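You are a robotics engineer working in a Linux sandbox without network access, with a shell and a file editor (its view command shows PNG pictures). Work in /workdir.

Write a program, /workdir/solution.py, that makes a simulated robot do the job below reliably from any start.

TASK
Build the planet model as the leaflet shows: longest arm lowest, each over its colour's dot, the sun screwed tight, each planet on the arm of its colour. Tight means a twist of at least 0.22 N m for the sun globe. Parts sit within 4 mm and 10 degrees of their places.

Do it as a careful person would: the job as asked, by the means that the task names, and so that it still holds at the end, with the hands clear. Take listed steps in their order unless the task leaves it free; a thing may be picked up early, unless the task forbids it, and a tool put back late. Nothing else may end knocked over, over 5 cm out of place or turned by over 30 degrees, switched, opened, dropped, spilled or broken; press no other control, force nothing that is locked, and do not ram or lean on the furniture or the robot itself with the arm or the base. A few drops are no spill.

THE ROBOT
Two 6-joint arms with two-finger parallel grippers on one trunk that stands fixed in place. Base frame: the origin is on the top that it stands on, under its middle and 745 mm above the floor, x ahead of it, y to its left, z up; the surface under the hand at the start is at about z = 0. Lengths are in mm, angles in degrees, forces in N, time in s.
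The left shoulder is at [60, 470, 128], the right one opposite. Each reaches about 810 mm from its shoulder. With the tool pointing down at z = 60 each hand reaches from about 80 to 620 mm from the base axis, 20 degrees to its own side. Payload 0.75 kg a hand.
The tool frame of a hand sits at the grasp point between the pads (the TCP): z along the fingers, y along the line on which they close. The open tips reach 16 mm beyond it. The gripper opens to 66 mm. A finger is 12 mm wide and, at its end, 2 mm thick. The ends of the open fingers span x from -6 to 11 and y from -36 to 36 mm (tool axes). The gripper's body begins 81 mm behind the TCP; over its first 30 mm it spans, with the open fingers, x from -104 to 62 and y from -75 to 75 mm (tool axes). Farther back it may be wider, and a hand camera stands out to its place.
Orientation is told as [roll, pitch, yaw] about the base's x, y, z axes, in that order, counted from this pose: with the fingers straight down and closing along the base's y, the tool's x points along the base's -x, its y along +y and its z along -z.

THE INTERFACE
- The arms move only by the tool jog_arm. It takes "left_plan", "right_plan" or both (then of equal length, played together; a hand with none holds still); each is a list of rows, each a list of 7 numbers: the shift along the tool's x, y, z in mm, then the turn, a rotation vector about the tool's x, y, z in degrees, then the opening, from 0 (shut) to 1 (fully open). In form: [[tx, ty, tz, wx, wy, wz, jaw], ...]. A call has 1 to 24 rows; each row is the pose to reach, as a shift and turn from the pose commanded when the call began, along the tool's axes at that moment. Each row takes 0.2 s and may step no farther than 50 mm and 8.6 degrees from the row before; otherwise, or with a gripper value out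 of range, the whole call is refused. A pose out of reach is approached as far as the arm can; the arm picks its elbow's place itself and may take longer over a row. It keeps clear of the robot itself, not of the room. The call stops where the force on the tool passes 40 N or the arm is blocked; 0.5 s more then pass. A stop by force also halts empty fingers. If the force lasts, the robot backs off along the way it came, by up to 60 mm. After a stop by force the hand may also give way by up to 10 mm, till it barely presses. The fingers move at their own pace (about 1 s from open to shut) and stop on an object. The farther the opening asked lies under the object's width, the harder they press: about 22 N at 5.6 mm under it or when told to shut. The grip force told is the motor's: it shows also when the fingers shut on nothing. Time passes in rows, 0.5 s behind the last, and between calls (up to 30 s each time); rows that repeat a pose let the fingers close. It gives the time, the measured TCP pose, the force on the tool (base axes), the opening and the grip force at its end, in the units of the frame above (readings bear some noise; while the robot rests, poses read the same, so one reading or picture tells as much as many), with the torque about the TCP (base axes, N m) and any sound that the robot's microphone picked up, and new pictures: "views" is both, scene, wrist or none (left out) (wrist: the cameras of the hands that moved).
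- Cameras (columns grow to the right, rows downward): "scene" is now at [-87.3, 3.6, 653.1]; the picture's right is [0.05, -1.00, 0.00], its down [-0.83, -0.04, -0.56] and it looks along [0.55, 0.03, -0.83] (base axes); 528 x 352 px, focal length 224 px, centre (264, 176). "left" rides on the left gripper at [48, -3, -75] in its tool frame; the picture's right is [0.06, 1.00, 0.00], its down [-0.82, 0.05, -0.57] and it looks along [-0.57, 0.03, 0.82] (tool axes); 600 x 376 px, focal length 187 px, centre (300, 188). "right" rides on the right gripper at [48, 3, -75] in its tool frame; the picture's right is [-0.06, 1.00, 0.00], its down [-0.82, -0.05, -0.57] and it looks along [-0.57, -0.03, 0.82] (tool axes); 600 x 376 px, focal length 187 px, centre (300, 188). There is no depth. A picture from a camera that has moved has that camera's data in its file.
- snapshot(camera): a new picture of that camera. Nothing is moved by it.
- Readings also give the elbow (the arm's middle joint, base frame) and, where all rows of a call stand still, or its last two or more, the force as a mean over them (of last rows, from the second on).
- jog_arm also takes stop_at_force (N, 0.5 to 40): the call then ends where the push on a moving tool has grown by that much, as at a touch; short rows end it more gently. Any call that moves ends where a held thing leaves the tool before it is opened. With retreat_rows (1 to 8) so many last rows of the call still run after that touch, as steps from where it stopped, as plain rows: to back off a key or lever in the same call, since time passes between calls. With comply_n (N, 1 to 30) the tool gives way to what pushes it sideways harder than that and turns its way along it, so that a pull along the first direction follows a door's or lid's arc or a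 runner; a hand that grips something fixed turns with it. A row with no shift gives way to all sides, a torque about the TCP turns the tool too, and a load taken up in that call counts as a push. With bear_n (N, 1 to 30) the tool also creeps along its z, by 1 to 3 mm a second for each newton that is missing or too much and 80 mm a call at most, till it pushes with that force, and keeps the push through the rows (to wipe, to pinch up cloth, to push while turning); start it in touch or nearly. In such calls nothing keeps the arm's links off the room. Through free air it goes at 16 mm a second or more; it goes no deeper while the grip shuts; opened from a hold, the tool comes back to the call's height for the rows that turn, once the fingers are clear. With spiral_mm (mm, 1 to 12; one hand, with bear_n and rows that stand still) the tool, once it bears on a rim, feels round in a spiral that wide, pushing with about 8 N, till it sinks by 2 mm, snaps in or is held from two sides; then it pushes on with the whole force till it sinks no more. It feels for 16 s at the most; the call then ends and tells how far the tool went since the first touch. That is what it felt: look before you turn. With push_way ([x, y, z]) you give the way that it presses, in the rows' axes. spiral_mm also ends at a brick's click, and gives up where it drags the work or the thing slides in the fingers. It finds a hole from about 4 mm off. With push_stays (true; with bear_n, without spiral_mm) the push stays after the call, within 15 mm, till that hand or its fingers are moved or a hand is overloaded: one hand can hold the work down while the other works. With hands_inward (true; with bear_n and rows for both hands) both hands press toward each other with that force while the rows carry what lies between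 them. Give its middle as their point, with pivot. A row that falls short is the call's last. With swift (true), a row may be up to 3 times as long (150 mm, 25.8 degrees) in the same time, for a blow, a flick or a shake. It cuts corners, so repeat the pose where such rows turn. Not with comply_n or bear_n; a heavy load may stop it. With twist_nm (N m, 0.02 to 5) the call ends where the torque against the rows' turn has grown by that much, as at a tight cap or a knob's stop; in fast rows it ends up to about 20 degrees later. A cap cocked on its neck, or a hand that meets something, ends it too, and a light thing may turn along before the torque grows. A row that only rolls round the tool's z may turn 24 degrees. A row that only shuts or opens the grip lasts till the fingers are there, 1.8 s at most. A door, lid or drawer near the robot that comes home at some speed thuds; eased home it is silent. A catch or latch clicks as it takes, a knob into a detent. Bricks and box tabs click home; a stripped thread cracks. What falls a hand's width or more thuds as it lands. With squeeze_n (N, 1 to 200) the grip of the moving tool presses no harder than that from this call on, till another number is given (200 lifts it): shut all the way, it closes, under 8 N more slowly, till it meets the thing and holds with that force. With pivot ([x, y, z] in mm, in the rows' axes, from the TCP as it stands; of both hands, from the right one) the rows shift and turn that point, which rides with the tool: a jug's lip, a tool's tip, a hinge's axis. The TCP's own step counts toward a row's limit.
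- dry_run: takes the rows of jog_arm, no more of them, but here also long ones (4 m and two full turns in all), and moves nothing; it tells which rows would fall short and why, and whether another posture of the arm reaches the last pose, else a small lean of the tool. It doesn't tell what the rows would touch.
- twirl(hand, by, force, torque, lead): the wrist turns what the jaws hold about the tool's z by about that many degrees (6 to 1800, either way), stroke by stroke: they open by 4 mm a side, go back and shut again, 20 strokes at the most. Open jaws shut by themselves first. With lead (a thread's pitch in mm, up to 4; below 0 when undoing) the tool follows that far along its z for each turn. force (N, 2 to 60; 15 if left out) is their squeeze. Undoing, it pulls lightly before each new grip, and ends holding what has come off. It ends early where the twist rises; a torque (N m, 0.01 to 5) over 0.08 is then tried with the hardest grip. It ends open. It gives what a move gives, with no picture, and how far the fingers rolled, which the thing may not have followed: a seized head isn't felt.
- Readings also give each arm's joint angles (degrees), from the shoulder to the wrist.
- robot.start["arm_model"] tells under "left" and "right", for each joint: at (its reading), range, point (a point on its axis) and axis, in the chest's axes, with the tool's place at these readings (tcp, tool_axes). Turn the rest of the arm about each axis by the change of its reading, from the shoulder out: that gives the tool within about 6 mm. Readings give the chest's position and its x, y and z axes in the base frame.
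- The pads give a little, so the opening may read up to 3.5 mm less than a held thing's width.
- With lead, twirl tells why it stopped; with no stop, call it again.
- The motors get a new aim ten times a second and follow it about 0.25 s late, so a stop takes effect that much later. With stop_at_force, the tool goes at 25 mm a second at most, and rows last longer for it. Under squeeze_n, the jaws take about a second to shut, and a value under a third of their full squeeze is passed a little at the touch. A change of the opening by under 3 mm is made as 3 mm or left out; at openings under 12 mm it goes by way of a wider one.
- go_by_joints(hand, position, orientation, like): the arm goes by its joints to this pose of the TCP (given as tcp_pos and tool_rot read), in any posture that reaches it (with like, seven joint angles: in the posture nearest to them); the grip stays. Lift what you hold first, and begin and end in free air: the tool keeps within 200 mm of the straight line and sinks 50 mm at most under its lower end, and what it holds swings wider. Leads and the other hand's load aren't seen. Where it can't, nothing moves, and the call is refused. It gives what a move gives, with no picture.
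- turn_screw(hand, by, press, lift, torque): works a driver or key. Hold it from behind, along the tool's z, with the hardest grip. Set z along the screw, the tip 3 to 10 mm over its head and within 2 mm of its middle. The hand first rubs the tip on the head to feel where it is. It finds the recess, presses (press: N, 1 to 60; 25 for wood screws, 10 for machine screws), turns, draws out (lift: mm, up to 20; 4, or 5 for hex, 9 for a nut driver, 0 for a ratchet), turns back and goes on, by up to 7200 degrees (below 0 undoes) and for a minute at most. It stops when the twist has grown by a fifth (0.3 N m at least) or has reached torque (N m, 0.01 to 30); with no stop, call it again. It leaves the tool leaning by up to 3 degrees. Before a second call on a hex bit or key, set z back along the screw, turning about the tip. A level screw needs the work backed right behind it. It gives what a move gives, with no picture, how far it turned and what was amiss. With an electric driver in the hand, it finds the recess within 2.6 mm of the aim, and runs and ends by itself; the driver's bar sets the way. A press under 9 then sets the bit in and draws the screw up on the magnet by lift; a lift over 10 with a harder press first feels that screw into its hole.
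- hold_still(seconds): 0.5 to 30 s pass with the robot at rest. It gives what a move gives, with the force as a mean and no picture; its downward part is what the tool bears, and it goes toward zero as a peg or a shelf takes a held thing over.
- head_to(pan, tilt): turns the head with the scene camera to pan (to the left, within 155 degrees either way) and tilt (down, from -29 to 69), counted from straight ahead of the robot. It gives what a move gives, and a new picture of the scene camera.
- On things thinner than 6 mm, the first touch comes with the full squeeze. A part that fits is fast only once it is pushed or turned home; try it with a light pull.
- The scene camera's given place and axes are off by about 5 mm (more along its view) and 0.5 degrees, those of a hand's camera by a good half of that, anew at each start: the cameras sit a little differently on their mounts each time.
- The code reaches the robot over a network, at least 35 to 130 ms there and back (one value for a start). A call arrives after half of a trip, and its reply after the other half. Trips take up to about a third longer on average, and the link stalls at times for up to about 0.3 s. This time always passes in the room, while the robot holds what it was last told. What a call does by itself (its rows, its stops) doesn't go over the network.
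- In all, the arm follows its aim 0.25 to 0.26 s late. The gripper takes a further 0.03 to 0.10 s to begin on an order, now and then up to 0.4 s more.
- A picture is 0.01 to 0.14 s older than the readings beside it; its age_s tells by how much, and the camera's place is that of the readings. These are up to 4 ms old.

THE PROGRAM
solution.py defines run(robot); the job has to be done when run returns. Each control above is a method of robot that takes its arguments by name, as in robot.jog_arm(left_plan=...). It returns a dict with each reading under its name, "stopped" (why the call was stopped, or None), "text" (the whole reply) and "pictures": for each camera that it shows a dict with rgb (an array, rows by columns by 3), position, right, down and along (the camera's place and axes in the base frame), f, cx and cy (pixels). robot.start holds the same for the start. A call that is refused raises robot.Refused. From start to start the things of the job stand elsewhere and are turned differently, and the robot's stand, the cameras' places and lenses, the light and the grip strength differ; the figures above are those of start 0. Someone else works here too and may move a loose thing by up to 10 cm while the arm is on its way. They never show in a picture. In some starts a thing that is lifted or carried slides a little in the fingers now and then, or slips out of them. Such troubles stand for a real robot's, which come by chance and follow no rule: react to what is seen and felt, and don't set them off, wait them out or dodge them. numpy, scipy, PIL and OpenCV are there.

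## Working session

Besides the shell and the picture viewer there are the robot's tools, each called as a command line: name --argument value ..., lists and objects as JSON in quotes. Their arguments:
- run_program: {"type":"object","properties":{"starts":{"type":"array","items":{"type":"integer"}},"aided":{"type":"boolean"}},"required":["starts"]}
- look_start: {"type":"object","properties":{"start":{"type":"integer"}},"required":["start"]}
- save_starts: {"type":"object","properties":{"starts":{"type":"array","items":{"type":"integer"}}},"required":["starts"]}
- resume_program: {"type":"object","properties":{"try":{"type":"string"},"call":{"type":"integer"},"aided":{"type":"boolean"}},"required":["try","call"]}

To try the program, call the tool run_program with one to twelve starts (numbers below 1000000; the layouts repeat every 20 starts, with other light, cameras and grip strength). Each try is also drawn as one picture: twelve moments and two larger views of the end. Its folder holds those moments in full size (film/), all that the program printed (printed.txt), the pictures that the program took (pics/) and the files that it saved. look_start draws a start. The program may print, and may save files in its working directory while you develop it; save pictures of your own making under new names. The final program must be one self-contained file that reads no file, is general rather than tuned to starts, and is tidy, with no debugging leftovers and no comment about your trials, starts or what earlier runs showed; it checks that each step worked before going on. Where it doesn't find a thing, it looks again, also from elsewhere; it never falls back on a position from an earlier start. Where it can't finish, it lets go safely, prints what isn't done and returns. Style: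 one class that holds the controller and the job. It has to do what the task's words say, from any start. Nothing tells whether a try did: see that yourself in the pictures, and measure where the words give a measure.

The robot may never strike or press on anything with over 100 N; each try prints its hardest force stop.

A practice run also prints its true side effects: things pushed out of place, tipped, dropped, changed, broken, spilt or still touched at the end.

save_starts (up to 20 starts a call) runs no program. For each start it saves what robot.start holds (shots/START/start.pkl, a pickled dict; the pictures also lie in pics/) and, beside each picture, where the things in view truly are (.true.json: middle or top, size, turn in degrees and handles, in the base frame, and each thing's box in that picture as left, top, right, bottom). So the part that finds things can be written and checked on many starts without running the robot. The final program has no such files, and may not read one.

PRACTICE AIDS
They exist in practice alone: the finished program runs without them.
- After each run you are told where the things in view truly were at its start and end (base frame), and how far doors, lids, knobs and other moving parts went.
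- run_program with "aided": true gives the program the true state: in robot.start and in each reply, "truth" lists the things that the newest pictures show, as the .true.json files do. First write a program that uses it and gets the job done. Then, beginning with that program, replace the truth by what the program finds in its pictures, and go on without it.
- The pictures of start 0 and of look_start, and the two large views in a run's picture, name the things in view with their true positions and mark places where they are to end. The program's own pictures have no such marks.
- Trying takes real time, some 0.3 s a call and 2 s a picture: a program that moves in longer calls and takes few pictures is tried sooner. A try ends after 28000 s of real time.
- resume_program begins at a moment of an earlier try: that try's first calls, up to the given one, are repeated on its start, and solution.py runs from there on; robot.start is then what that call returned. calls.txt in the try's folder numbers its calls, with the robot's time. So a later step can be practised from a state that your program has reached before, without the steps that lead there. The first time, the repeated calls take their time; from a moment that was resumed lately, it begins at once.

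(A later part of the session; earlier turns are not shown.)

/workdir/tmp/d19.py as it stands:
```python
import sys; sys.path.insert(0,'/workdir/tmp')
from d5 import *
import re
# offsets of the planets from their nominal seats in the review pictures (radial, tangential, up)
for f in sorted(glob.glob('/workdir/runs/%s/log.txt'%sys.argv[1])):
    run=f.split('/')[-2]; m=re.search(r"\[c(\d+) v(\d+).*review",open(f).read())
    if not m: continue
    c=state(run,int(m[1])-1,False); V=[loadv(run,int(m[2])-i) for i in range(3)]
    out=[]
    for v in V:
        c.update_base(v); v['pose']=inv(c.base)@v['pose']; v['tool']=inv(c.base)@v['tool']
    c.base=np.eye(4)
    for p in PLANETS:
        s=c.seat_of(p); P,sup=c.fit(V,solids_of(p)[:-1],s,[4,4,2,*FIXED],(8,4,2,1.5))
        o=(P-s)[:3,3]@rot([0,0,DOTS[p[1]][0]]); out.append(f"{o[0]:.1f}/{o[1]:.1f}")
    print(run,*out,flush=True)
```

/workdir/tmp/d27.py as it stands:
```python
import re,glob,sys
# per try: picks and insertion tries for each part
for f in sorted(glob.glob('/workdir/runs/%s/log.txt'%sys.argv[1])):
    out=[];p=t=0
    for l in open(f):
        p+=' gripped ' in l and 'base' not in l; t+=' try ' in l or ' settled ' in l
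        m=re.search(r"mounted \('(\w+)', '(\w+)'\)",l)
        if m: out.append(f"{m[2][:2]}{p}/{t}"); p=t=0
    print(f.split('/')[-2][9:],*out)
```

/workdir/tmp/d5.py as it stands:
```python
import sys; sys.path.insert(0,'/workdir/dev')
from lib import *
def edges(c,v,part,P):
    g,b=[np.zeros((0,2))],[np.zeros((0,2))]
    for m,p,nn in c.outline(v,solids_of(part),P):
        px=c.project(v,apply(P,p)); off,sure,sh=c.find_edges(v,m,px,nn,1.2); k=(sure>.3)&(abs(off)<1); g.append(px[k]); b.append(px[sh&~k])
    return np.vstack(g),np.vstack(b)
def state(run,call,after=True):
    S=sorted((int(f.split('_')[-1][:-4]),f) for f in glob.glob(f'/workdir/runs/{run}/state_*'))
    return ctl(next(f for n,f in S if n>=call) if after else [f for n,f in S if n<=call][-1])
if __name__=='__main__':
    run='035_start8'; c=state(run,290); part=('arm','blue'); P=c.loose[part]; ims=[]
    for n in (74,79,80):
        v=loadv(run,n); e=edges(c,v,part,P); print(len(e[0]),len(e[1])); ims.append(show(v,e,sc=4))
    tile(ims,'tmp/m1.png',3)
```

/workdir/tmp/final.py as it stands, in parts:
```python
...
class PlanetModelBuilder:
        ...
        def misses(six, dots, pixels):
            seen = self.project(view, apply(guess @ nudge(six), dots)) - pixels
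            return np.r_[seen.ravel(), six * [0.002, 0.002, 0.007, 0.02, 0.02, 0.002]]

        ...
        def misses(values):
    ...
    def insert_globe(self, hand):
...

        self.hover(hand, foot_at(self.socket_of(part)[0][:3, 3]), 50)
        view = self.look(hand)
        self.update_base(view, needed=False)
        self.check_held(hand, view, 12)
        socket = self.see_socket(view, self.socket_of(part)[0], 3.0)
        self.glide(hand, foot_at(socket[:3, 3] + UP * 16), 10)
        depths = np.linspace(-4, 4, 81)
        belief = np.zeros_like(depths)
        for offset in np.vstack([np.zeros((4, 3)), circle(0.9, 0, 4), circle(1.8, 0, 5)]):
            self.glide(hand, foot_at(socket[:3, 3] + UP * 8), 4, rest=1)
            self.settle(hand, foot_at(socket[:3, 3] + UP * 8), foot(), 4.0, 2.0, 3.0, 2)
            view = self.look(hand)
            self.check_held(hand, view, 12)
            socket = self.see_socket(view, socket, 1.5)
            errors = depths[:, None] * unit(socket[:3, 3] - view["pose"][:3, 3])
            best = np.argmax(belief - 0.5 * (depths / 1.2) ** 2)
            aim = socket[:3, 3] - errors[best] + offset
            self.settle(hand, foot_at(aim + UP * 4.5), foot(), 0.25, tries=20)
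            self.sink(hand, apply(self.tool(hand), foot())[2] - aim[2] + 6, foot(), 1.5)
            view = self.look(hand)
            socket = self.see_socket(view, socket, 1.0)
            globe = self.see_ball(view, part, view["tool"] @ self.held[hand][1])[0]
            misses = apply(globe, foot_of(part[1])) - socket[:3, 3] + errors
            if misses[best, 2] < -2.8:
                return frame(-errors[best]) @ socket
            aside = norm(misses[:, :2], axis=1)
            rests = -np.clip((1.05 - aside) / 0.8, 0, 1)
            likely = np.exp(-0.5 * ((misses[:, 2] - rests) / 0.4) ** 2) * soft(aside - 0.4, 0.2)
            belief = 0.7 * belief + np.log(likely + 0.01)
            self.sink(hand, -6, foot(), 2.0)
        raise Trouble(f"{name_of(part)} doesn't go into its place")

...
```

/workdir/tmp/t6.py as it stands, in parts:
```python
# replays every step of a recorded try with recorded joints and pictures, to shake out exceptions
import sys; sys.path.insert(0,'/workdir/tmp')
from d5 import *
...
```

```bash
cd /workdir; python dev/build.py; cp tmp/final.py tmp/final_045.py; cat > tmp/p1.py <<'E'
import sys; sys.path.insert(0,'/workdir/tmp'); from ed import *
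sub('70', '''        belief = np.zeros_like(depths)
''', '''        belief, drift = np.zeros_like(depths), np.zeros(3)
''')
sub('70', '''            aim = socket[:3, 3] - errors[best] + offset
''', '''            aim = socket[:3, 3] - errors[best] - drift + offset
''')
sub('70', '''            belief = 0.7 * belief + np.log(likely + 0.01)
''', '''            belief = 0.7 * belief + np.log(likely + 0.01)
            drift = 0.5 * drift + 0.35 * np.clip(misses[best] - offset, -1.5, 1.5) * [1, 1, 0]
''')
E
python tmp/p1.py; python dev/build.py; python tmp/t6.py 045_start51 2>&1 | tail -5 | cut -c1-900; df -h /workdir | tail -1
```

```text
2139 lines; longest 120 over 130: 0
2140 lines; longest 120 over 130: 0
38:True:0.0 61:end:12.3 88:True:0.0 120:True:12.8 148:True:0.0 177:True:0.0 198:True:0.0 250:end:28.5 278:True:0.0 303:True:0.0 306:True:0.0 321:True:0.0 357:True:0.0 375:True:0.0 402:True:0.0 419:True:0.0 443:True:0.0 463:True:0.0 511:True:0.0 527:True:0.0 535:True:0.0 550:True:7.7 581:True:213.0 665:True:0.0 684:end:5.3 728:True:0.0 744:True:0.0 760:True:0.0 779:end:4.4 954:True:0.0 979:True:17.0 996:end:5.5 1029:True:0.0 1042:end:4.4 1101:True:0.0 1115:end:6.5 1139:True:0.0 1158:False the teal globe sticks in the mouth of its cup:4.3 1204:True:0.0 1221:True:0.0 1248:end:0.0 1253:end:0.0 1255:end:0.0
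/dev/vda        252G   15G   68G  18% /
```

run_program --starts '[162,163,165,167,168,169,171,173,176,166,174,178]' --aided true

```text
start 162: the program ran to its end; ended at 1876 s after 1187 calls; force stops 0; side effects: none; picture: runs/046_start162/film.png
truly, at the start (base frame, mm): planet model base middle [311.0, -67.0, 60.0], turned 73.0 degrees; purple planet arm middle [263.0, 249.0, 55.0], turned -4.0 degrees; neptune globe middle [360.0, -309.0, 27.0], turned -7.0 degrees; teal planet arm middle [224.0, 377.0, 50.0], turned -7.0 degrees; uranus globe middle [165.0, -393.0, 20.0], turned 112.0 degrees; yellow planet arm middle [192.0, 200.0, 44.0], turned 172.0 degrees; saturn globe middle [340.0, -365.0, 33.0], turned 180.0 degrees; orange planet arm middle [243.0, 308.0, 39.0], turned -4.0 degrees; jupiter globe middle [440.0, -234.0, 26.0], turned -79.0 degrees; red planet arm middle [341.0, 155.0, 34.0], turned 104.0 degrees; mars globe middle [175.0, -272.0, 7.0], turned 78.0 degrees; blue planet arm middle [436.0, 150.0, 29.0], turned 45.0 degrees; earth globe middle [494.0, -331.0, 17.0], turned -15.0 degrees; white planet arm middle [426.0, 355.0, 22.0], turned 176.0 degrees; venus globe middle [200.0, -318.0, 25.0], turned -64.0 degrees; grey planet arm middle [425.0, 239.0, 17.0], turned 176.0 degrees
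truly, at the end (base frame, mm): planet model base middle [266.0, -17.0, 60.0], turned 143.0 degrees; purple planet arm middle [207.0, 29.0, 65.0], turned 142.0 degrees; neptune globe middle [143.0, 79.0, 121.0], turned 100.0 degrees; teal planet arm middle [319.0, -58.0, 71.0], turned -37.0 degrees; uranus globe middle [377.0, -103.0, 121.0], turned 166.0 degrees; yellow planet arm middle [258.0, -76.0, 76.0], turned -98.0 degrees; saturn globe middle [249.0, -140.0, 124.0], turned -163.0 degrees; orange planet arm middle [272.0, 33.0, 82.0], turned 83.0 degrees; jupiter globe middle [279.0, 90.0, 127.0], turned -53.0 degrees; red planet arm middle [226.0, -34.0, 87.0], turned -157.0 degrees; mars globe middle [181.0, -53.0, 116.0], turned -3.0 degrees; blue planet arm middle [299.0, -4.0, 92.0], turned 23.0 degrees; earth globe middle [338.0, 13.0, 118.0], turned 69.0 degrees; white planet arm middle [242.0, 1.0, 98.0], turned 143.0 degrees; venus globe middle [213.0, 23.0, 118.0], turned -59.0 degrees; grey planet arm middle [284.0, -32.0, 103.0], turned -38.0 degrees
The planet model is built.

start 163: the program ran to its end; ended at 1395 s after 822 calls; force stops 0; side effects: none; picture: runs/046_start163/film.png
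truly, at the start (base frame, mm): planet model base middle [282.0, 113.0, 60.0], turned 89.0 degrees; purple planet arm middle [285.0, 346.0, 55.0], turned 0.0 degrees; neptune globe middle [331.0, -331.0, 27.0], turned 70.0 degrees; teal planet arm middle [277.0, 462.0, 50.0], turned 0.0 degrees; uranus globe middle [274.0, -167.0, 28.0], turned -123.0 degrees; yellow planet arm middle [118.0, 299.0, 36.0], turned 122.0 degrees; saturn globe middle [340.0, -265.0, 33.0], turned 180.0 degrees; orange planet arm middle [261.0, 404.0, 39.0], turned 0.0 degrees; jupiter globe middle [427.0, -215.0, 34.0], turned -77.0 degrees; red planet arm middle [427.0, 404.0, 33.0], turned 180.0 degrees; mars globe middle [174.0, -301.0, 15.0], turned 3.0 degrees; blue planet arm middle [476.0, 258.0, 29.0], turned 122.0 degrees; earth globe middle [376.0, -199.0, 25.0], turned -87.0 degrees; white planet arm middle [440.0, 462.0, 22.0], turned 180.0 degrees; venus globe middle [274.0, -260.0, 25.0], turned -114.0 degrees; grey planet arm middle [447.0, 346.0, 17.0], turned 180.0 degrees
truly, at the end (base frame, mm): planet model base middle [235.0, -10.0, 60.0], turned 30.0 degrees; purple planet arm middle [300.0, 28.0, 65.0], turned 31.0 degrees; neptune globe middle [370.0, 69.0, 121.0], turned 148.0 degrees; teal planet arm middle [178.0, -44.0, 71.0], turned -150.0 degrees; uranus globe middle [114.0, -80.0, 121.0], turned -103.0 degrees; yellow planet arm middle [185.0, 20.0, 76.0], turned 149.0 degrees; saturn globe middle [129.0, 53.0, 124.0], turned -112.0 degrees; orange planet arm middle [280.0, -36.0, 82.0], turned -30.0 degrees; jupiter globe middle [329.0, -64.0, 127.0], turned -49.0 degrees; red planet arm middle [236.0, 33.0, 87.0], turned 90.0 degrees; mars globe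 middle [236.0, 82.0, 116.0], turned 32.0 degrees; blue planet arm middle [235.0, -46.0, 92.0], turned -90.0 degrees; earth globe middle [235.0, -89.0, 118.0], turned -47.0 degrees; white planet arm middle [261.0, 5.0, 98.0], turned 30.0 degrees; venus globe middle [292.0, 23.0, 118.0], turned -35.0 degrees; grey planet arm middle [215.0, -22.0, 103.0], turned -151.0 degrees
The planet model is built.

start 165: the program ran to its end; ended at 1643 s after 1077 calls; force stops 0; side effects: none; picture: runs/046_start165/film.png
truly, at the start (base frame, mm): planet model base middle [266.0, 121.0, 60.0], turned -116.0 degrees; purple planet arm middle [277.0, 426.0, 55.0], turned -2.0 degrees; neptune globe middle [440.0, -215.0, 29.0], turned 180.0 degrees; teal planet arm middle [274.0, 542.0, 50.0], turned -2.0 degrees; uranus globe middle [146.0, -215.0, 20.0], turned -24.0 degrees; yellow planet arm middle [258.0, 369.0, 44.0], turned -2.0 degrees; saturn globe middle [340.0, -215.0, 33.0], turned 180.0 degrees; orange planet arm middle [255.0, 485.0, 39.0], turned -2.0 degrees; jupiter globe middle [428.0, -86.0, 26.0], turned -2.0 degrees; red planet arm middle [421.0, 478.0, 33.0], turned 178.0 degrees; mars globe middle [144.0, -293.0, 15.0], turned -41.0 degrees; blue planet arm middle [395.0, 361.0, 28.0], turned -19.0 degrees; earth globe middle [340.0, -295.0, 27.0], turned 180.0 degrees; white planet arm middle [437.0, 535.0, 22.0], turned 178.0 degrees; venus globe middle [215.0, -314.0, 25.0], turned -129.0 degrees; grey planet arm middle [438.0, 419.0, 17.0], turned 178.0 degrees
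truly, at the end (base frame, mm): planet model base middle [264.0, 19.0, 60.0], turned 143.0 degrees; purple planet arm middle [205.0, 65.0, 65.0], turned 142.0 degrees; neptune globe middle [142.0, 115.0, 121.0], turned -122.0 degrees; teal planet arm middle [317.0, -21.0, 71.0], turned -37.0 degrees; uranus globe middle [376.0, -65.0, 121.0], turned -51.0 degrees; yellow planet arm middle [257.0, -39.0, 76.0], turned -97.0 degrees; saturn globe middle [249.0, -104.0, 124.0], turned -151.0 degrees; orange planet arm middle [270.0, 69.0, 82.0], turned 83.0 degrees; jupiter globe middle [277.0, 126.0, 127.0], turned -38.0 degrees; red planet arm middle [225.0, 2.0, 87.0], turned -157.0 degrees; mars globe middle [179.0, -17.0, 116.0], turned 1.0 degrees; blue planet arm middle [298.0, 33.0, 92.0], turned 23.0 degrees; earth globe middle [337.0, 49.0, 118.0], turned -119.0 degrees; white planet arm middle [241.0, 37.0, 98.0], turned 142.0 degrees; venus globe middle [212.0, 59.0, 118.0], turned -126.0 degrees; grey planet arm middle [283.0, 5.0, 103.0], turned -38.0 degrees
The planet model is built.

start 167: the program ran to its end; ended at 1593 s after 1110 calls; force stops 0; side effects: none; picture: runs/046_start167/film.png
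truly, at the start (base frame, mm): planet model base middle [311.0, -6.0, 60.0], turned 158.0 degrees; purple planet arm middle [284.0, 248.0, 55.0], turned -2.0 degrees; neptune globe middle [403.0, -232.0, 19.0], turned 145.0 degrees; teal planet arm middle [280.0, 364.0, 50.0], turned -2.0 degrees; uranus globe middle [286.0, -271.0, 28.0], turned -104.0 degrees; yellow planet arm middle [267.0, 191.0, 44.0], turned -2.0 degrees; saturn globe middle [340.0, -365.0, 33.0], turned -180.0 degrees; orange planet arm middle [139.0, 260.0, 31.0], turned -93.0 degrees; jupiter globe middle [488.0, -253.0, 34.0], turned 20.0 degrees; red planet arm middle [429.0, 301.0, 33.0], turned 178.0 degrees; mars globe middle [178.0, -441.0, 15.0], turned -28.0 degrees; blue planet arm middle [431.0, 185.0, 28.0], turned 178.0 degrees; earth globe middle [399.0, -324.0, 25.0], turned -83.0 degrees; white planet arm middle [443.0, 359.0, 22.0], turned 178.0 degrees; venus globe middle [265.0, -331.0, 25.0], turned -98.0 degrees; grey planet arm middle [446.0, 243.0, 17.0], turned 178.0 degrees
truly, at the end (base frame, mm): planet model base middle [271.0, -21.0, 60.0], turned 146.0 degrees; purple planet arm middle [210.0, 22.0, 65.0], turned 145.0 degrees; neptune globe middle [144.0, 69.0, 121.0], turned -152.0 degrees; teal planet arm middle [327.0, -58.0, 71.0], turned -34.0 degrees; uranus globe middle [388.0, -98.0, 121.0], turned -98.0 degrees; yellow planet arm middle [267.0, -80.0, 76.0], turned -94.0 degrees; saturn globe middle [263.0, -145.0, 124.0], turned -124.0 degrees; orange planet arm middle [274.0, 30.0, 82.0], turned 87.0 degrees; jupiter globe middle [277.0, 87.0, 127.0], turned 47.0 degrees; red planet arm middle [233.0, -40.0, 87.0], turned -154.0 degrees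; mars globe middle [188.0, -62.0, 116.0], turned -120.0 degrees; blue planet arm middle [304.0, -5.0, 92.0], turned 26.0 degrees; earth globe middle [342.0, 14.0, 118.0], turned -14.0 degrees; white planet arm middle [247.0, -4.0, 98.0], turned 145.0 degrees; venus globe middle [217.0, 16.0, 118.0], turned -82.0 degrees; grey planet arm middle [290.0, -34.0, 103.0], turned -34.0 degrees
The planet model is built.

start 168: the program ran to its end; ended at 1699 s after 1002 calls; force stops 0; side effects: none; picture: runs/046_start168/film.png
truly, at the start (base frame, mm): planet model base middle [326.0, -76.0, 60.0], turned -96.0 degrees; purple planet arm middle [301.0, 247.0, 55.0], turned 0.0 degrees; neptune globe middle [421.0, -314.0, 27.0], turned 131.0 degrees; teal planet arm middle [293.0, 363.0, 50.0], turned 0.0 degrees; uranus globe middle [186.0, -366.0, 20.0], turned 3.0 degrees; yellow planet arm middle [286.0, 189.0, 44.0], turned 0.0 degrees; saturn globe middle [340.0, -365.0, 33.0], turned -180.0 degrees; orange planet arm middle [120.0, 244.0, 31.0], turned -104.0 degrees; jupiter globe middle [488.0, -334.0, 34.0], turned -8.0 degrees; red planet arm middle [443.0, 305.0, 33.0], turned -180.0 degrees; mars globe middle [273.0, -291.0, 23.0], turned -174.0 degrees; blue planet arm middle [450.0, 189.0, 28.0], turned -180.0 degrees; earth globe middle [448.0, -257.0, 25.0], turned -43.0 degrees; white planet arm middle [456.0, 363.0, 22.0], turned -180.0 degrees; venus globe middle [209.0, -310.0, 25.0], turned -132.0 degrees; grey planet arm middle [463.0, 248.0, 17.0], turned -180.0 degrees
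truly, at the end (base frame, mm): planet model base middle [260.0, -20.0, 60.0], turned 142.0 degrees; purple planet arm middle [202.0, 27.0, 65.0], turned 141.0 degrees; neptune globe middle [139.0, 79.0, 121.0], turned -155.0 degrees; teal planet arm middle [312.0, -61.0, 71.0], turned -38.0 degrees; uranus globe middle [369.0, -106.0, 121.0], turned -114.0 degrees; yellow planet arm middle [251.0, -78.0, 76.0], turned -98.0 degrees; saturn globe middle [242.0, -142.0, 124.0], turned -121.0 degrees; orange planet arm middle [267.0, 31.0, 82.0], turned 82.0 degrees; jupiter globe middle [275.0, 87.0, 127.0], turned -6.0 degrees; red planet arm middle [220.0, -35.0, 87.0], turned -158.0 degrees; mars globe middle [174.0, -54.0, 116.0], turned -131.0 degrees; blue planet arm middle [293.0, -6.0, 92.0], turned 21.0 degrees; earth globe middle [333.0, 9.0, 118.0], turned 9.0 degrees; white planet arm middle [236.0, -1.0, 98.0], turned 141.0 degrees; venus globe middle [208.0, 22.0, 118.0], turned -131.0 degrees; grey planet arm middle [277.0, -35.0, 103.0], turned -40.0 degrees
The planet model is built.

start 169: the program ran to its end; ended at 1576 s after 978 calls; force stops 0; side effects: none; picture: runs/046_start169/film.png
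truly, at the start (base frame, mm): planet model base middle [244.0, -44.0, 60.0], turned -78.0 degrees; purple planet arm middle [104.0, 316.0, 47.0], turned -119.0 degrees; neptune globe middle [390.0, -293.0, 27.0], turned 61.0 degrees; teal planet arm middle [277.0, 362.0, 50.0], turned 0.0 degrees; uranus globe middle [181.0, -400.0, 20.0], turned 15.0 degrees; yellow planet arm middle [269.0, 188.0, 44.0], turned 0.0 degrees; saturn globe middle [369.0, -227.0, 23.0], turned -87.0 degrees; orange planet arm middle [254.0, 262.0, 39.0], turned -153.0 degrees; jupiter globe middle [487.0, -285.0, 34.0], turned -149.0 degrees; red planet arm middle [427.0, 304.0, 33.0], turned 180.0 degrees; mars globe middle [295.0, -470.0, 23.0], turned 84.0 degrees; blue planet arm middle [441.0, 158.0, 29.0], turned 124.0 degrees; earth globe middle [434.0, -323.0, 25.0], turned 6.0 degrees; white planet arm middle [440.0, 362.0, 22.0], turned 180.0 degrees; venus globe middle [261.0, -345.0, 25.0], turned 73.0 degrees; grey planet arm middle [447.0, 246.0, 17.0], turned 180.0 degrees
truly, at the end (base frame, mm): planet model base middle [261.0, -20.0, 60.0], turned 139.0 degrees; purple planet arm middle [206.0, 30.0, 65.0], turned 138.0 degrees; neptune globe middle [146.0, 84.0, 121.0], turned 132.0 degrees; teal planet arm middle [312.0, -63.0, 71.0], turned -41.0 degrees; uranus globe middle [368.0, -111.0, 121.0], turned -115.0 degrees; yellow planet arm middle [250.0, -77.0, 76.0], turned -101.0 degrees; saturn globe middle [238.0, -141.0, 124.0], turned -48.0 degrees; orange planet arm middle [271.0, 30.0, 82.0], turned 79.0 degrees; jupiter globe middle [281.0, 87.0, 127.0], turned -129.0 degrees; red planet arm middle [221.0, -34.0, 87.0], turned -161.0 degrees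; mars globe middle [174.0, -50.0, 116.0], turned 154.0 degrees; blue planet arm middle [296.0, -8.0, 92.0], turned 19.0 degrees; earth globe middle [336.0, 6.0, 118.0], turned 38.0 degrees; white planet arm middle [239.0, 0.0, 98.0], turned 139.0 degrees; venus globe middle [212.0, 24.0, 118.0], turned 82.0 degrees; grey planet arm middle [279.0, -35.0, 103.0], turned -42.0 degrees
The planet model is built.

start 171: the program ran to its end; ended at 1793 s after 1128 calls; force stops 0; side effects: none; picture: runs/046_start171/film.png
truly, at the start (base frame, mm): planet model base middle [360.0, 159.0, 60.0], turned 89.0 degrees; purple planet arm middle [290.0, 411.0, 55.0], turned -6.0 degrees; neptune globe middle [440.0, -215.0, 29.0], turned 180.0 degrees; teal planet arm middle [240.0, 539.0, 50.0], turned 2.0 degrees; uranus globe middle [292.0, -342.0, 20.0], turned -59.0 degrees; yellow planet arm middle [292.0, 357.0, 44.0], turned -1.0 degrees; saturn globe middle [338.0, -116.0, 31.0], turned -99.0 degrees; orange planet arm middle [272.0, 471.0, 39.0], turned -6.0 degrees; jupiter globe middle [421.0, -82.0, 26.0], turned -175.0 degrees; red planet arm middle [438.0, 453.0, 33.0], turned 174.0 degrees; mars globe middle [295.0, -265.0, 23.0], turned -12.0 degrees; blue planet arm middle [431.0, 337.0, 28.0], turned 174.0 degrees; earth globe middle [340.0, -295.0, 27.0], turned 180.0 degrees; white planet arm middle [457.0, 509.0, 22.0], turned 174.0 degrees; venus globe middle [237.0, -178.0, 25.0], turned -108.0 degrees; grey planet arm middle [450.0, 393.0, 17.0], turned 174.0 degrees
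truly, at the end (base frame, mm): planet model base middle [263.0, 17.0, 60.0], turned 148.0 degrees; purple planet arm middle [200.0, 57.0, 65.0], turned 147.0 degrees; neptune globe middle [132.0, 101.0, 121.0], turned -105.0 degrees; teal planet arm middle [319.0, -19.0, 71.0], turned -32.0 degrees; uranus globe middle [381.0, -58.0, 121.0], turned -22.0 degrees; yellow planet arm middle [260.0, -42.0, 76.0], turned -93.0 degrees; saturn globe middle [258.0, -107.0, 124.0], turned -124.0 degrees; orange planet arm middle [265.0, 68.0, 82.0], turned 88.0 degrees; jupiter globe middle [267.0, 124.0, 127.0], turned 158.0 degrees; red planet arm middle [225.0, -3.0, 87.0], turned -152.0 degrees; mars globe middle [182.0, -26.0, 116.0], turned 15.0 degrees; blue planet arm middle [295.0, 33.0, 92.0], turned 28.0 degrees; earth globe middle [333.0, 53.0, 118.0], turned -116.0 degrees; white planet arm middle [238.0, 33.0, 98.0], turned 147.0 degrees; venus globe middle [208.0, 53.0, 118.0], turned 114.0 degrees; grey planet arm middle [283.0, 4.0, 103.0], turned -33.0 degrees
The planet model is built.

start 173: the program ran to its end; ended at 1608 s after 968 calls; force stops 0; side effects: none; picture: runs/046_start173/film.png
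truly, at the start (base frame, mm): planet model base middle [245.0, 75.0, 60.0], turned 168.0 degrees; purple planet arm middle [277.0, 344.0, 55.0], turned -3.0 degrees; neptune globe middle [383.0, -236.0, 27.0], turned -149.0 degrees; teal planet arm middle [275.0, 461.0, 50.0], turned -3.0 degrees; uranus globe middle [208.0, -375.0, 28.0], turned 55.0 degrees; yellow planet arm middle [258.0, 287.0, 44.0], turned -3.0 degrees; saturn globe middle [324.0, -132.0, 17.0], turned 170.0 degrees; orange planet arm middle [256.0, 404.0, 39.0], turned -3.0 degrees; jupiter globe middle [471.0, -194.0, 34.0], turned 154.0 degrees; red planet arm middle [422.0, 395.0, 33.0], turned 177.0 degrees; mars globe middle [245.0, -225.0, 23.0], turned 36.0 degrees; blue planet arm middle [414.0, 255.0, 28.0], turned -39.0 degrees; earth globe middle [340.0, -345.0, 27.0], turned 180.0 degrees; white planet arm middle [438.0, 452.0, 22.0], turned 177.0 degrees; venus globe middle [196.0, -184.0, 25.0], turned -159.0 degrees; grey planet arm middle [439.0, 336.0, 17.0], turned 177.0 degrees
truly, at the end (base frame, mm): planet model base middle [253.0, -10.0, 60.0], turned 147.0 degrees; purple planet arm middle [191.0, 31.0, 65.0], turned 146.0 degrees; neptune globe middle [123.0, 76.0, 121.0], turned -76.0 degrees; teal planet arm middle [309.0, -46.0, 71.0], turned -33.0 degrees; uranus globe middle [371.0, -86.0, 121.0], turned -2.0 degrees; yellow planet arm middle [250.0, -69.0, 76.0], turned -93.0 degrees; saturn globe middle [247.0, -134.0, 124.0], turned 75.0 degrees; orange planet arm middle [255.0, 41.0, 82.0], turned 87.0 degrees; jupiter globe middle [259.0, 98.0, 127.0], turned 179.0 degrees; red planet arm middle [215.0, -30.0, 87.0], turned -153.0 degrees; mars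 globe middle [171.0, -52.0, 116.0], turned 51.0 degrees; blue planet arm middle [285.0, 6.0, 92.0], turned 27.0 degrees; earth globe middle [323.0, 26.0, 118.0], turned -118.0 degrees; white planet arm middle [228.0, 6.0, 98.0], turned 147.0 degrees; venus globe middle [198.0, 26.0, 118.0], turned -173.0 degrees; grey planet arm middle [272.0, -23.0, 103.0], turned -34.0 degrees
The planet model is built.

start 176: the program ran to its end; ended at 1486 s after 886 calls; force stops 0; side effects: none; picture: runs/046_start176/film.png
truly, at the start (base frame, mm): planet model base middle [308.0, 67.0, 60.0], turned 65.0 degrees; purple planet arm middle [285.0, 359.0, 55.0], turned -3.0 degrees; neptune globe middle [450.0, -209.0, 27.0], turned -180.0 degrees; teal planet arm middle [283.0, 475.0, 50.0], turned -3.0 degrees; uranus globe middle [271.0, -193.0, 28.0], turned -45.0 degrees; yellow planet arm middle [103.0, 283.0, 36.0], turned -91.0 degrees; saturn globe middle [340.0, -265.0, 33.0], turned 180.0 degrees; orange planet arm middle [264.0, 418.0, 39.0], turned -3.0 degrees; jupiter globe middle [396.0, -162.0, 34.0], turned -45.0 degrees; red planet arm middle [430.0, 410.0, 33.0], turned 177.0 degrees; mars globe middle [148.0, -271.0, 15.0], turned -1.0 degrees; blue planet arm middle [362.0, 249.0, 22.0], turned 177.0 degrees; earth globe middle [395.0, -235.0, 25.0], turned 73.0 degrees; white planet arm middle [446.0, 468.0, 22.0], turned 177.0 degrees; venus globe middle [209.0, -288.0, 25.0], turned 135.0 degrees; grey planet arm middle [473.0, 266.0, 17.0], turned -175.0 degrees
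truly, at the end (base frame, mm): planet model base middle [241.0, -19.0, 60.0], turned 25.0 degrees; purple planet arm middle [309.0, 13.0, 65.0], turned 25.0 degrees; neptune globe middle [383.0, 47.0, 121.0], turned 165.0 degrees; teal planet arm middle [181.0, -47.0, 71.0], turned -155.0 degrees; uranus globe middle [115.0, -78.0, 121.0], turned 1.0 degrees; yellow planet arm middle [194.0, 15.0, 76.0], turned 145.0 degrees; saturn globe middle [141.0, 52.0, 124.0], turned -87.0 degrees; orange planet arm middle [283.0, -48.0, 82.0], turned -35.0 degrees; jupiter globe middle [330.0, -81.0, 127.0], turned -40.0 degrees; red planet arm middle [245.0, 24.0, 87.0], turned 85.0 degrees; mars globe middle [250.0, 73.0, 116.0], turned 4.0 degrees; blue planet arm middle [238.0, -55.0, 92.0], turned -95.0 degrees; earth globe middle [234.0, -98.0, 118.0], turned 108.0 degrees; white planet arm middle [268.0, -7.0, 98.0], turned 25.0 degrees; venus globe middle [301.0, 8.0, 118.0], turned -161.0 degrees; grey planet arm middle [220.0, -29.0, 103.0], turned -155.0 degrees
The planet model is built.

start 166: the program ran to its end; ended at 1666 s after 978 calls; force stops 0; side effects: none; picture: runs/046_start166/film.png
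truly, at the start (base frame, mm): planet model base middle [344.0, 36.0, 60.0], turned -82.0 degrees; purple planet arm middle [293.0, 362.0, 55.0], turned -3.0 degrees; neptune globe middle [473.0, -202.0, 27.0], turned -146.0 degrees; teal planet arm middle [291.0, 478.0, 50.0], turned -3.0 degrees; uranus globe middle [236.0, -381.0, 28.0], turned 59.0 degrees; yellow planet arm middle [275.0, 305.0, 44.0], turned -3.0 degrees; saturn globe middle [340.0, -265.0, 33.0], turned 180.0 degrees; orange planet arm middle [272.0, 421.0, 39.0], turned -3.0 degrees; jupiter globe middle [354.0, -139.0, 26.0], turned 12.0 degrees; red planet arm middle [438.0, 413.0, 33.0], turned 177.0 degrees; mars globe middle [284.0, -208.0, 23.0], turned 154.0 degrees; blue planet arm middle [392.0, 232.0, 20.0], turned -163.0 degrees; earth globe middle [323.0, -326.0, 25.0], turned -22.0 degrees; white planet arm middle [454.0, 471.0, 22.0], turned 177.0 degrees; venus globe middle [200.0, -302.0, 25.0], turned -77.0 degrees; grey planet arm middle [455.0, 354.0, 17.0], turned 177.0 degrees
truly, at the end (base frame, mm): planet model base middle [267.0, -12.0, 60.0], turned 146.0 degrees; purple planet arm middle [205.0, 31.0, 65.0], turned 145.0 degrees; neptune globe middle [139.0, 78.0, 121.0], turned -69.0 degrees; teal planet arm middle [322.0, -49.0, 71.0], turned -34.0 degrees; uranus globe middle [383.0, -90.0, 121.0], turned 46.0 degrees; yellow planet arm middle [262.0, -71.0, 76.0], turned -94.0 degrees; saturn globe middle [258.0, -136.0, 124.0], turned -132.0 degrees; orange planet arm middle [270.0, 39.0, 82.0], turned 87.0 degrees; jupiter globe middle [273.0, 96.0, 127.0], turned -19.0 degrees; red planet arm middle [228.0, -31.0, 87.0], turned -154.0 degrees; mars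 globe middle [184.0, -52.0, 116.0], turned -179.0 degrees; blue planet arm middle [299.0, 4.0, 92.0], turned 26.0 degrees; earth globe middle [337.0, 22.0, 118.0], turned -23.0 degrees; white planet arm middle [242.0, 4.0, 98.0], turned 146.0 degrees; venus globe middle [212.0, 25.0, 118.0], turned -70.0 degrees; grey planet arm middle [286.0, -25.0, 103.0], turned -35.0 degrees
The planet model is built.

start 174: the program ran to its end; ended at 1503 s after 900 calls; force stops 0; side effects: none; picture: runs/046_start174/film.png
truly, at the start (base frame, mm): planet model base middle [292.0, 64.0, 60.0], turned -92.0 degrees; purple planet arm middle [284.0, 351.0, 55.0], turned 2.0 degrees; neptune globe middle [497.0, -164.0, 19.0], turned 170.0 degrees; teal planet arm middle [273.0, 467.0, 50.0], turned 2.0 degrees; uranus globe middle [168.0, -280.0, 20.0], turned 98.0 degrees; yellow planet arm middle [269.0, 293.0, 44.0], turned 2.0 degrees; saturn globe middle [340.0, -265.0, 33.0], turned 180.0 degrees; orange planet arm middle [258.0, 409.0, 39.0], turned 2.0 degrees; jupiter globe middle [437.0, -152.0, 22.0], turned 28.0 degrees; red planet arm middle [424.0, 413.0, 33.0], turned -178.0 degrees; mars globe middle [281.0, -389.0, 15.0], turned -87.0 degrees; blue planet arm middle [466.0, 256.0, 28.0], turned -46.0 degrees; earth globe middle [329.0, -321.0, 25.0], turned 26.0 degrees; white planet arm middle [436.0, 471.0, 22.0], turned -178.0 degrees; venus globe middle [155.0, -191.0, 17.0], turned 83.0 degrees; grey planet arm middle [445.0, 356.0, 17.0], turned -178.0 degrees
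truly, at the end (base frame, mm): planet model base middle [261.0, -12.0, 60.0], turned 147.0 degrees; purple planet arm middle [199.0, 29.0, 65.0], turned 146.0 degrees; neptune globe middle [132.0, 74.0, 121.0], turned -112.0 degrees; teal planet arm middle [317.0, -49.0, 71.0], turned -33.0 degrees; uranus globe middle [379.0, -88.0, 121.0], turned 104.0 degrees; yellow planet arm middle [258.0, -71.0, 76.0], turned -93.0 degrees; saturn globe middle [255.0, -136.0, 124.0], turned -132.0 degrees; orange planet arm middle [263.0, 39.0, 82.0], turned 88.0 degrees; jupiter globe middle [265.0, 96.0, 127.0], turned -179.0 degrees; red planet arm middle [223.0, -32.0, 87.0], turned -153.0 degrees; mars globe middle [180.0, -54.0, 116.0], turned -90.0 degrees; blue planet arm middle [294.0, 4.0, 92.0], turned 27.0 degrees; earth globe middle [332.0, 24.0, 118.0], turned 22.0 degrees; white planet arm middle [236.0, 4.0, 98.0], turned 147.0 degrees; venus globe middle [206.0, 23.0, 118.0], turned 60.0 degrees; grey planet arm middle [281.0, -25.0, 103.0], turned -34.0 degrees
The planet model is built.

start 178: the program ran to its end; ended at 1801 s after 1140 calls; force stops 0; side effects: none; picture: runs/046_start178/film.png
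truly, at the start (base frame, mm): planet model base middle [352.0, 25.0, 60.0], turned -80.0 degrees; purple planet arm middle [275.0, 357.0, 55.0], turned 0.0 degrees; neptune globe middle [440.0, -265.0, 29.0], turned 180.0 degrees; teal planet arm middle [268.0, 473.0, 50.0], turned 0.0 degrees; uranus globe middle [299.0, -198.0, 28.0], turned -115.0 degrees; yellow planet arm middle [259.0, 299.0, 44.0], turned 0.0 degrees; saturn globe middle [340.0, -265.0, 33.0], turned 180.0 degrees; orange planet arm middle [252.0, 415.0, 39.0], turned 0.0 degrees; jupiter globe middle [413.0, -212.0, 34.0], turned -110.0 degrees; red planet arm middle [418.0, 414.0, 33.0], turned 180.0 degrees; mars globe middle [173.0, -324.0, 15.0], turned -74.0 degrees; blue planet arm middle [424.0, 298.0, 28.0], turned 180.0 degrees; earth globe middle [507.0, -225.0, 9.0], turned -135.0 degrees; white planet arm middle [431.0, 472.0, 22.0], turned 180.0 degrees; venus globe middle [277.0, -265.0, 25.0], turned -117.0 degrees; grey planet arm middle [437.0, 356.0, 17.0], turned 180.0 degrees
truly, at the end (base frame, mm): planet model base middle [265.0, -1.0, 60.0], turned 147.0 degrees; purple planet arm middle [201.0, 39.0, 65.0], turned 147.0 degrees; neptune globe middle [133.0, 83.0, 121.0], turned -98.0 degrees; teal planet arm middle [321.0, -37.0, 71.0], turned -32.0 degrees; uranus globe middle [383.0, -76.0, 121.0], turned -108.0 degrees; yellow planet arm middle [262.0, -60.0, 76.0], turned -93.0 degrees; saturn globe middle [259.0, -125.0, 124.0], turned -143.0 degrees; orange planet arm middle [267.0, 49.0, 82.0], turned 88.0 degrees; jupiter globe middle [269.0, 107.0, 127.0], turned -57.0 degrees; red planet arm middle [227.0, -21.0, 87.0], turned -153.0 degrees;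 mars globe middle [183.0, -43.0, 116.0], turned 13.0 degrees; blue planet arm middle [297.0, 15.0, 92.0], turned 28.0 degrees; earth globe middle [334.0, 35.0, 118.0], turned -66.0 degrees; white planet arm middle [240.0, 15.0, 98.0], turned 147.0 degrees; venus globe middle [209.0, 35.0, 118.0], turned -109.0 degrees; grey planet arm middle [284.0, -14.0, 103.0], turned -33.0 degrees
The planet model is built.
```

```bash
cd /workdir; for d in runs/046*; do echo "== $d $(grep tighten $d/log.txt | tail -1 | sed -E 's/ +/ /g' | awk '{print $(NF-2),$(NF-1),$NF}')"; grep -E "TROUBLE|no sighting|Gave" $d/log.txt | sed -E "s/ t[0-9]+ w[0-9]+\]/]/" | cut -c1-110; done; python tmp/d27.py '046*'; python tmp/e3.py '046*' | head -4; grep -i heard runs/046*/texts.txt | sed -E 's/jog_arm.*heard//'; python tmp/d19.py '046*'
```

```text
== runs/046_start162 0.29 0.3 0.39]
[c498 v115] TROUBLE the sun has moved in the fingers
== runs/046_start163 0.32 0.31 0.37]
== runs/046_start165 0.29 0.33 0.35]
== runs/046_start166 0.3 0.33 0.41]
[c87 v37] TROUBLE the base has been moved
== runs/046_start167 0.29 0.34 0.34]
[c446 v113] TROUBLE the sun has moved in the fingers
== runs/046_start168 0.13 0.34 0.43]
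[c75 v35] TROUBLE the left hand was stopped: stopped in row 7 (left hand): the held thing left the tool; the c
[c98 v38] TROUBLE the left hand was stopped: stopped in row 8 (left hand): the held thing left the tool; the c
[c760 v164] TROUBLE the orange globe has moved in the fingers
== runs/046_start169 0.29 0.32 0.36]
== runs/046_start171 0.28 0.36 0.36]
[c473 v108] TROUBLE the right hand was stopped: stopped in row 3 (right hand): the held thing left the tool; t
== runs/046_start173 [0. 0.41 0.42]
[c210 v59] TROUBLE the left hand was stopped: stopped in row 3 (left hand): the held thing left the tool; the 
[c267 v71] TROUBLE the left hand was stopped: stopped in row 5 (left hand): the held thing left the tool; the 
== runs/046_start174 0.28 0.3 0.38]
[c811 v175] TROUBLE the yellow globe isn't seated
== runs/046_start176 0.26 0.35 0.38]
== runs/046_start178 0.29 0.3 0.36]
[c517 v107] TROUBLE the right hand was stopped: stopped in row 8 (right hand): the held thing left the tool; t
[c533 v112] TROUBLE the fingers can't get down to the sun
[c545 v115] TROUBLE the fingers can't get down to the sun
[c559 v118] TROUBLE the fingers can't get down to the sun
[c571 v121] TROUBLE the fingers can't get down to the sun
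162 pu1/1 te2/3 ye1/2 or1/1 re1/1 bl1/1 wh1/1 gr1/1 su1/2 gr1/2 wh1/2 bl1/1 re1/2 or1/2 ye1/2 te5/1 pu1/2
163 pu1/1 te1/1 ye1/4 or1/1 re1/1 bl1/1 wh1/1 gr1/1 su1/1 gr1/1 wh1/1 bl1/1 re1/1 or1/2 ye1/1 te1/1 pu1/1
165 pu2/1 te1/1 ye1/1 or2/1 re1/1 bl1/1 wh1/1 gr1/1 su1/1 gr1/2 wh1/2 bl1/2 re1/3 or1/2 ye1/2 te1/1 pu1/1
166 pu1/1 te1/1 ye1/1 or1/1 re1/2 bl1/2 wh1/1 gr1/1 su3/1 gr1/2 wh1/2 bl1/2 re1/1 or1/2 ye1/2 te1/1 pu1/1
167 pu1/1 te1/1 ye1/1 or1/1 re1/1 bl1/1 wh1/1 gr1/1 su3/1 gr1/1 wh1/1 bl1/1 re2/1 or1/2 ye1/3 te1/1 pu1/3
168 pu3/1 te1/1 ye1/2 or1/1 re1/1 bl1/1 wh1/1 gr1/1 su1/2 gr1/1 wh1/2 bl1/2 re1/1 or3/2 ye1/2 te1/1 pu1/1
169 pu2/1 te1/1 ye1/1 or1/1 re1/2 bl1/1 wh1/1 gr1/1 su1/1 gr1/2 wh1/1 bl1/3 re1/1 or1/2 ye1/4 te1/3 pu1/2
171 pu1/1 te1/1 ye1/2 or1/1 re1/1 bl1/1 wh1/1 gr1/2 su4/2 gr1/3 wh2/3 bl1/1 re1/2 or1/3 ye1/1 te1/1 pu1/2
173 pu1/1 te1/1 ye1/1 or2/1 re3/1 bl1/1 wh1/1 gr1/1 su1/1 gr1/2 wh1/1 bl1/3 re1/1 or1/2 ye2/4 te1/2 pu1/2
174 pu1/1 te2/1 ye1/1 or1/1 re1/1 bl1/2 wh1/1 gr1/1 su1/1 gr1/1 wh1/1 bl1/1 re1/1 or2/2 ye1/1 te1/1 pu1/1
176 pu1/1 te1/1 ye1/1 or1/1 re1/1 bl1/3 wh1/1 gr1/1 su1/1 gr1/1 wh1/2 bl1/1 re1/1 or1/2 ye1/2 te1/2 pu1/1
178 pu1/1 te2/1 ye1/2 or1/1 re1/1 bl1/1 wh1/1 gr1/1 su3/1 gr1/2 wh1/1 bl2/1 re1/1 or1/2 ye1/2 te1/1 pu1/3
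109 1.614678899082569 [ 0 56 41 10  2]
ahead 67 mean 0.94 0.17 sd 0.85 0.87 slope [ 0.41 -0.21] through0 0.28
side 67 mean 0.23 0.15 sd 0.86 0.51 slope [0.08 0.13] through0 0.12
first ok [-0.08  0.03 -5.85  0.  ] [0.63 0.37 1.45 0.  ] first failed [0.99 0.25 0.6  0.  ] [0.74 0.89 1.13 0.  ]
046_start162 -0.4/0.3 0.6/-0.4 -0.7/0.6 -0.1/-0.4 1.0/0.4 0.2/-1.1 -0.1/-0.3 0.6/-0.9
046_start163 1.2/-0.9 -0.0/1.2 -0.3/-0.7 0.6/0.8 -0.1/0.6 1.8/0.4 1.2/-0.2 -0.2/1.8
046_start165 0.5/-0.3 -0.2/-0.4 0.6/-0.3 -0.1/-0.3 -0.5/-0.6 0.5/-0.2 0.4/-0.1 -0.4/-1.7
046_start166 0.2/-0.2 0.0/-0.7 -0.3/-0.4 -0.3/0.1 0.1/0.4 1.0/-1.0 0.8/0.7 -0.4/-1.6
046_start167 -0.4/-0.3 0.9/-0.3 -0.0/0.8 0.8/-0.4 -0.7/1.1 0.2/-0.7 0.0/0.0 0.2/-1.2
046_start168 0.7/-0.3 -0.6/-0.2 -0.4/-1.0 -0.1/0.9 -0.3/0.1 0.5/0.2 0.7/0.4 -0.6/-1.1
046_start169 -0.4/-0.2 0.4/-0.4 -0.2/0.5 0.3/-0.9 -0.1/1.0 -0.1/-0.9 -0.4/-0.1 0.2/-0.9
046_start171 -0.3/-0.4 0.2/0.0 -1.0/0.4 0.9/-1.0 -1.3/1.3 0.1/-1.2 -0.0/0.4 -0.1/-0.5
046_start173 0.6/-0.3 -0.3/-0.6 0.4/-0.2 0.2/-0.7 -0.5/-0.9 -0.0/-0.5 0.5/-0.4 0.2/-1.9
046_start174 -0.2/-0.2 0.3/-0.6 -0.1/0.4 0.6/0.2 -0.2/1.2 -0.0/-1.0 0.0/0.6 -0.1/-1.0
046_start176 0.1/0.2 0.5/-0.7 -0.2/0.3 0.4/-0.6 1.1/0.4 -0.7/-0.5 -0.5/-0.5 1.0/0.5
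046_start178 -0.6/0.5 1.0/-0.3 -0.2/0.9 0.3/-0.3 0.3/1.2 0.2/-1.9 -0.2/0.5 0.2/-0.1
```

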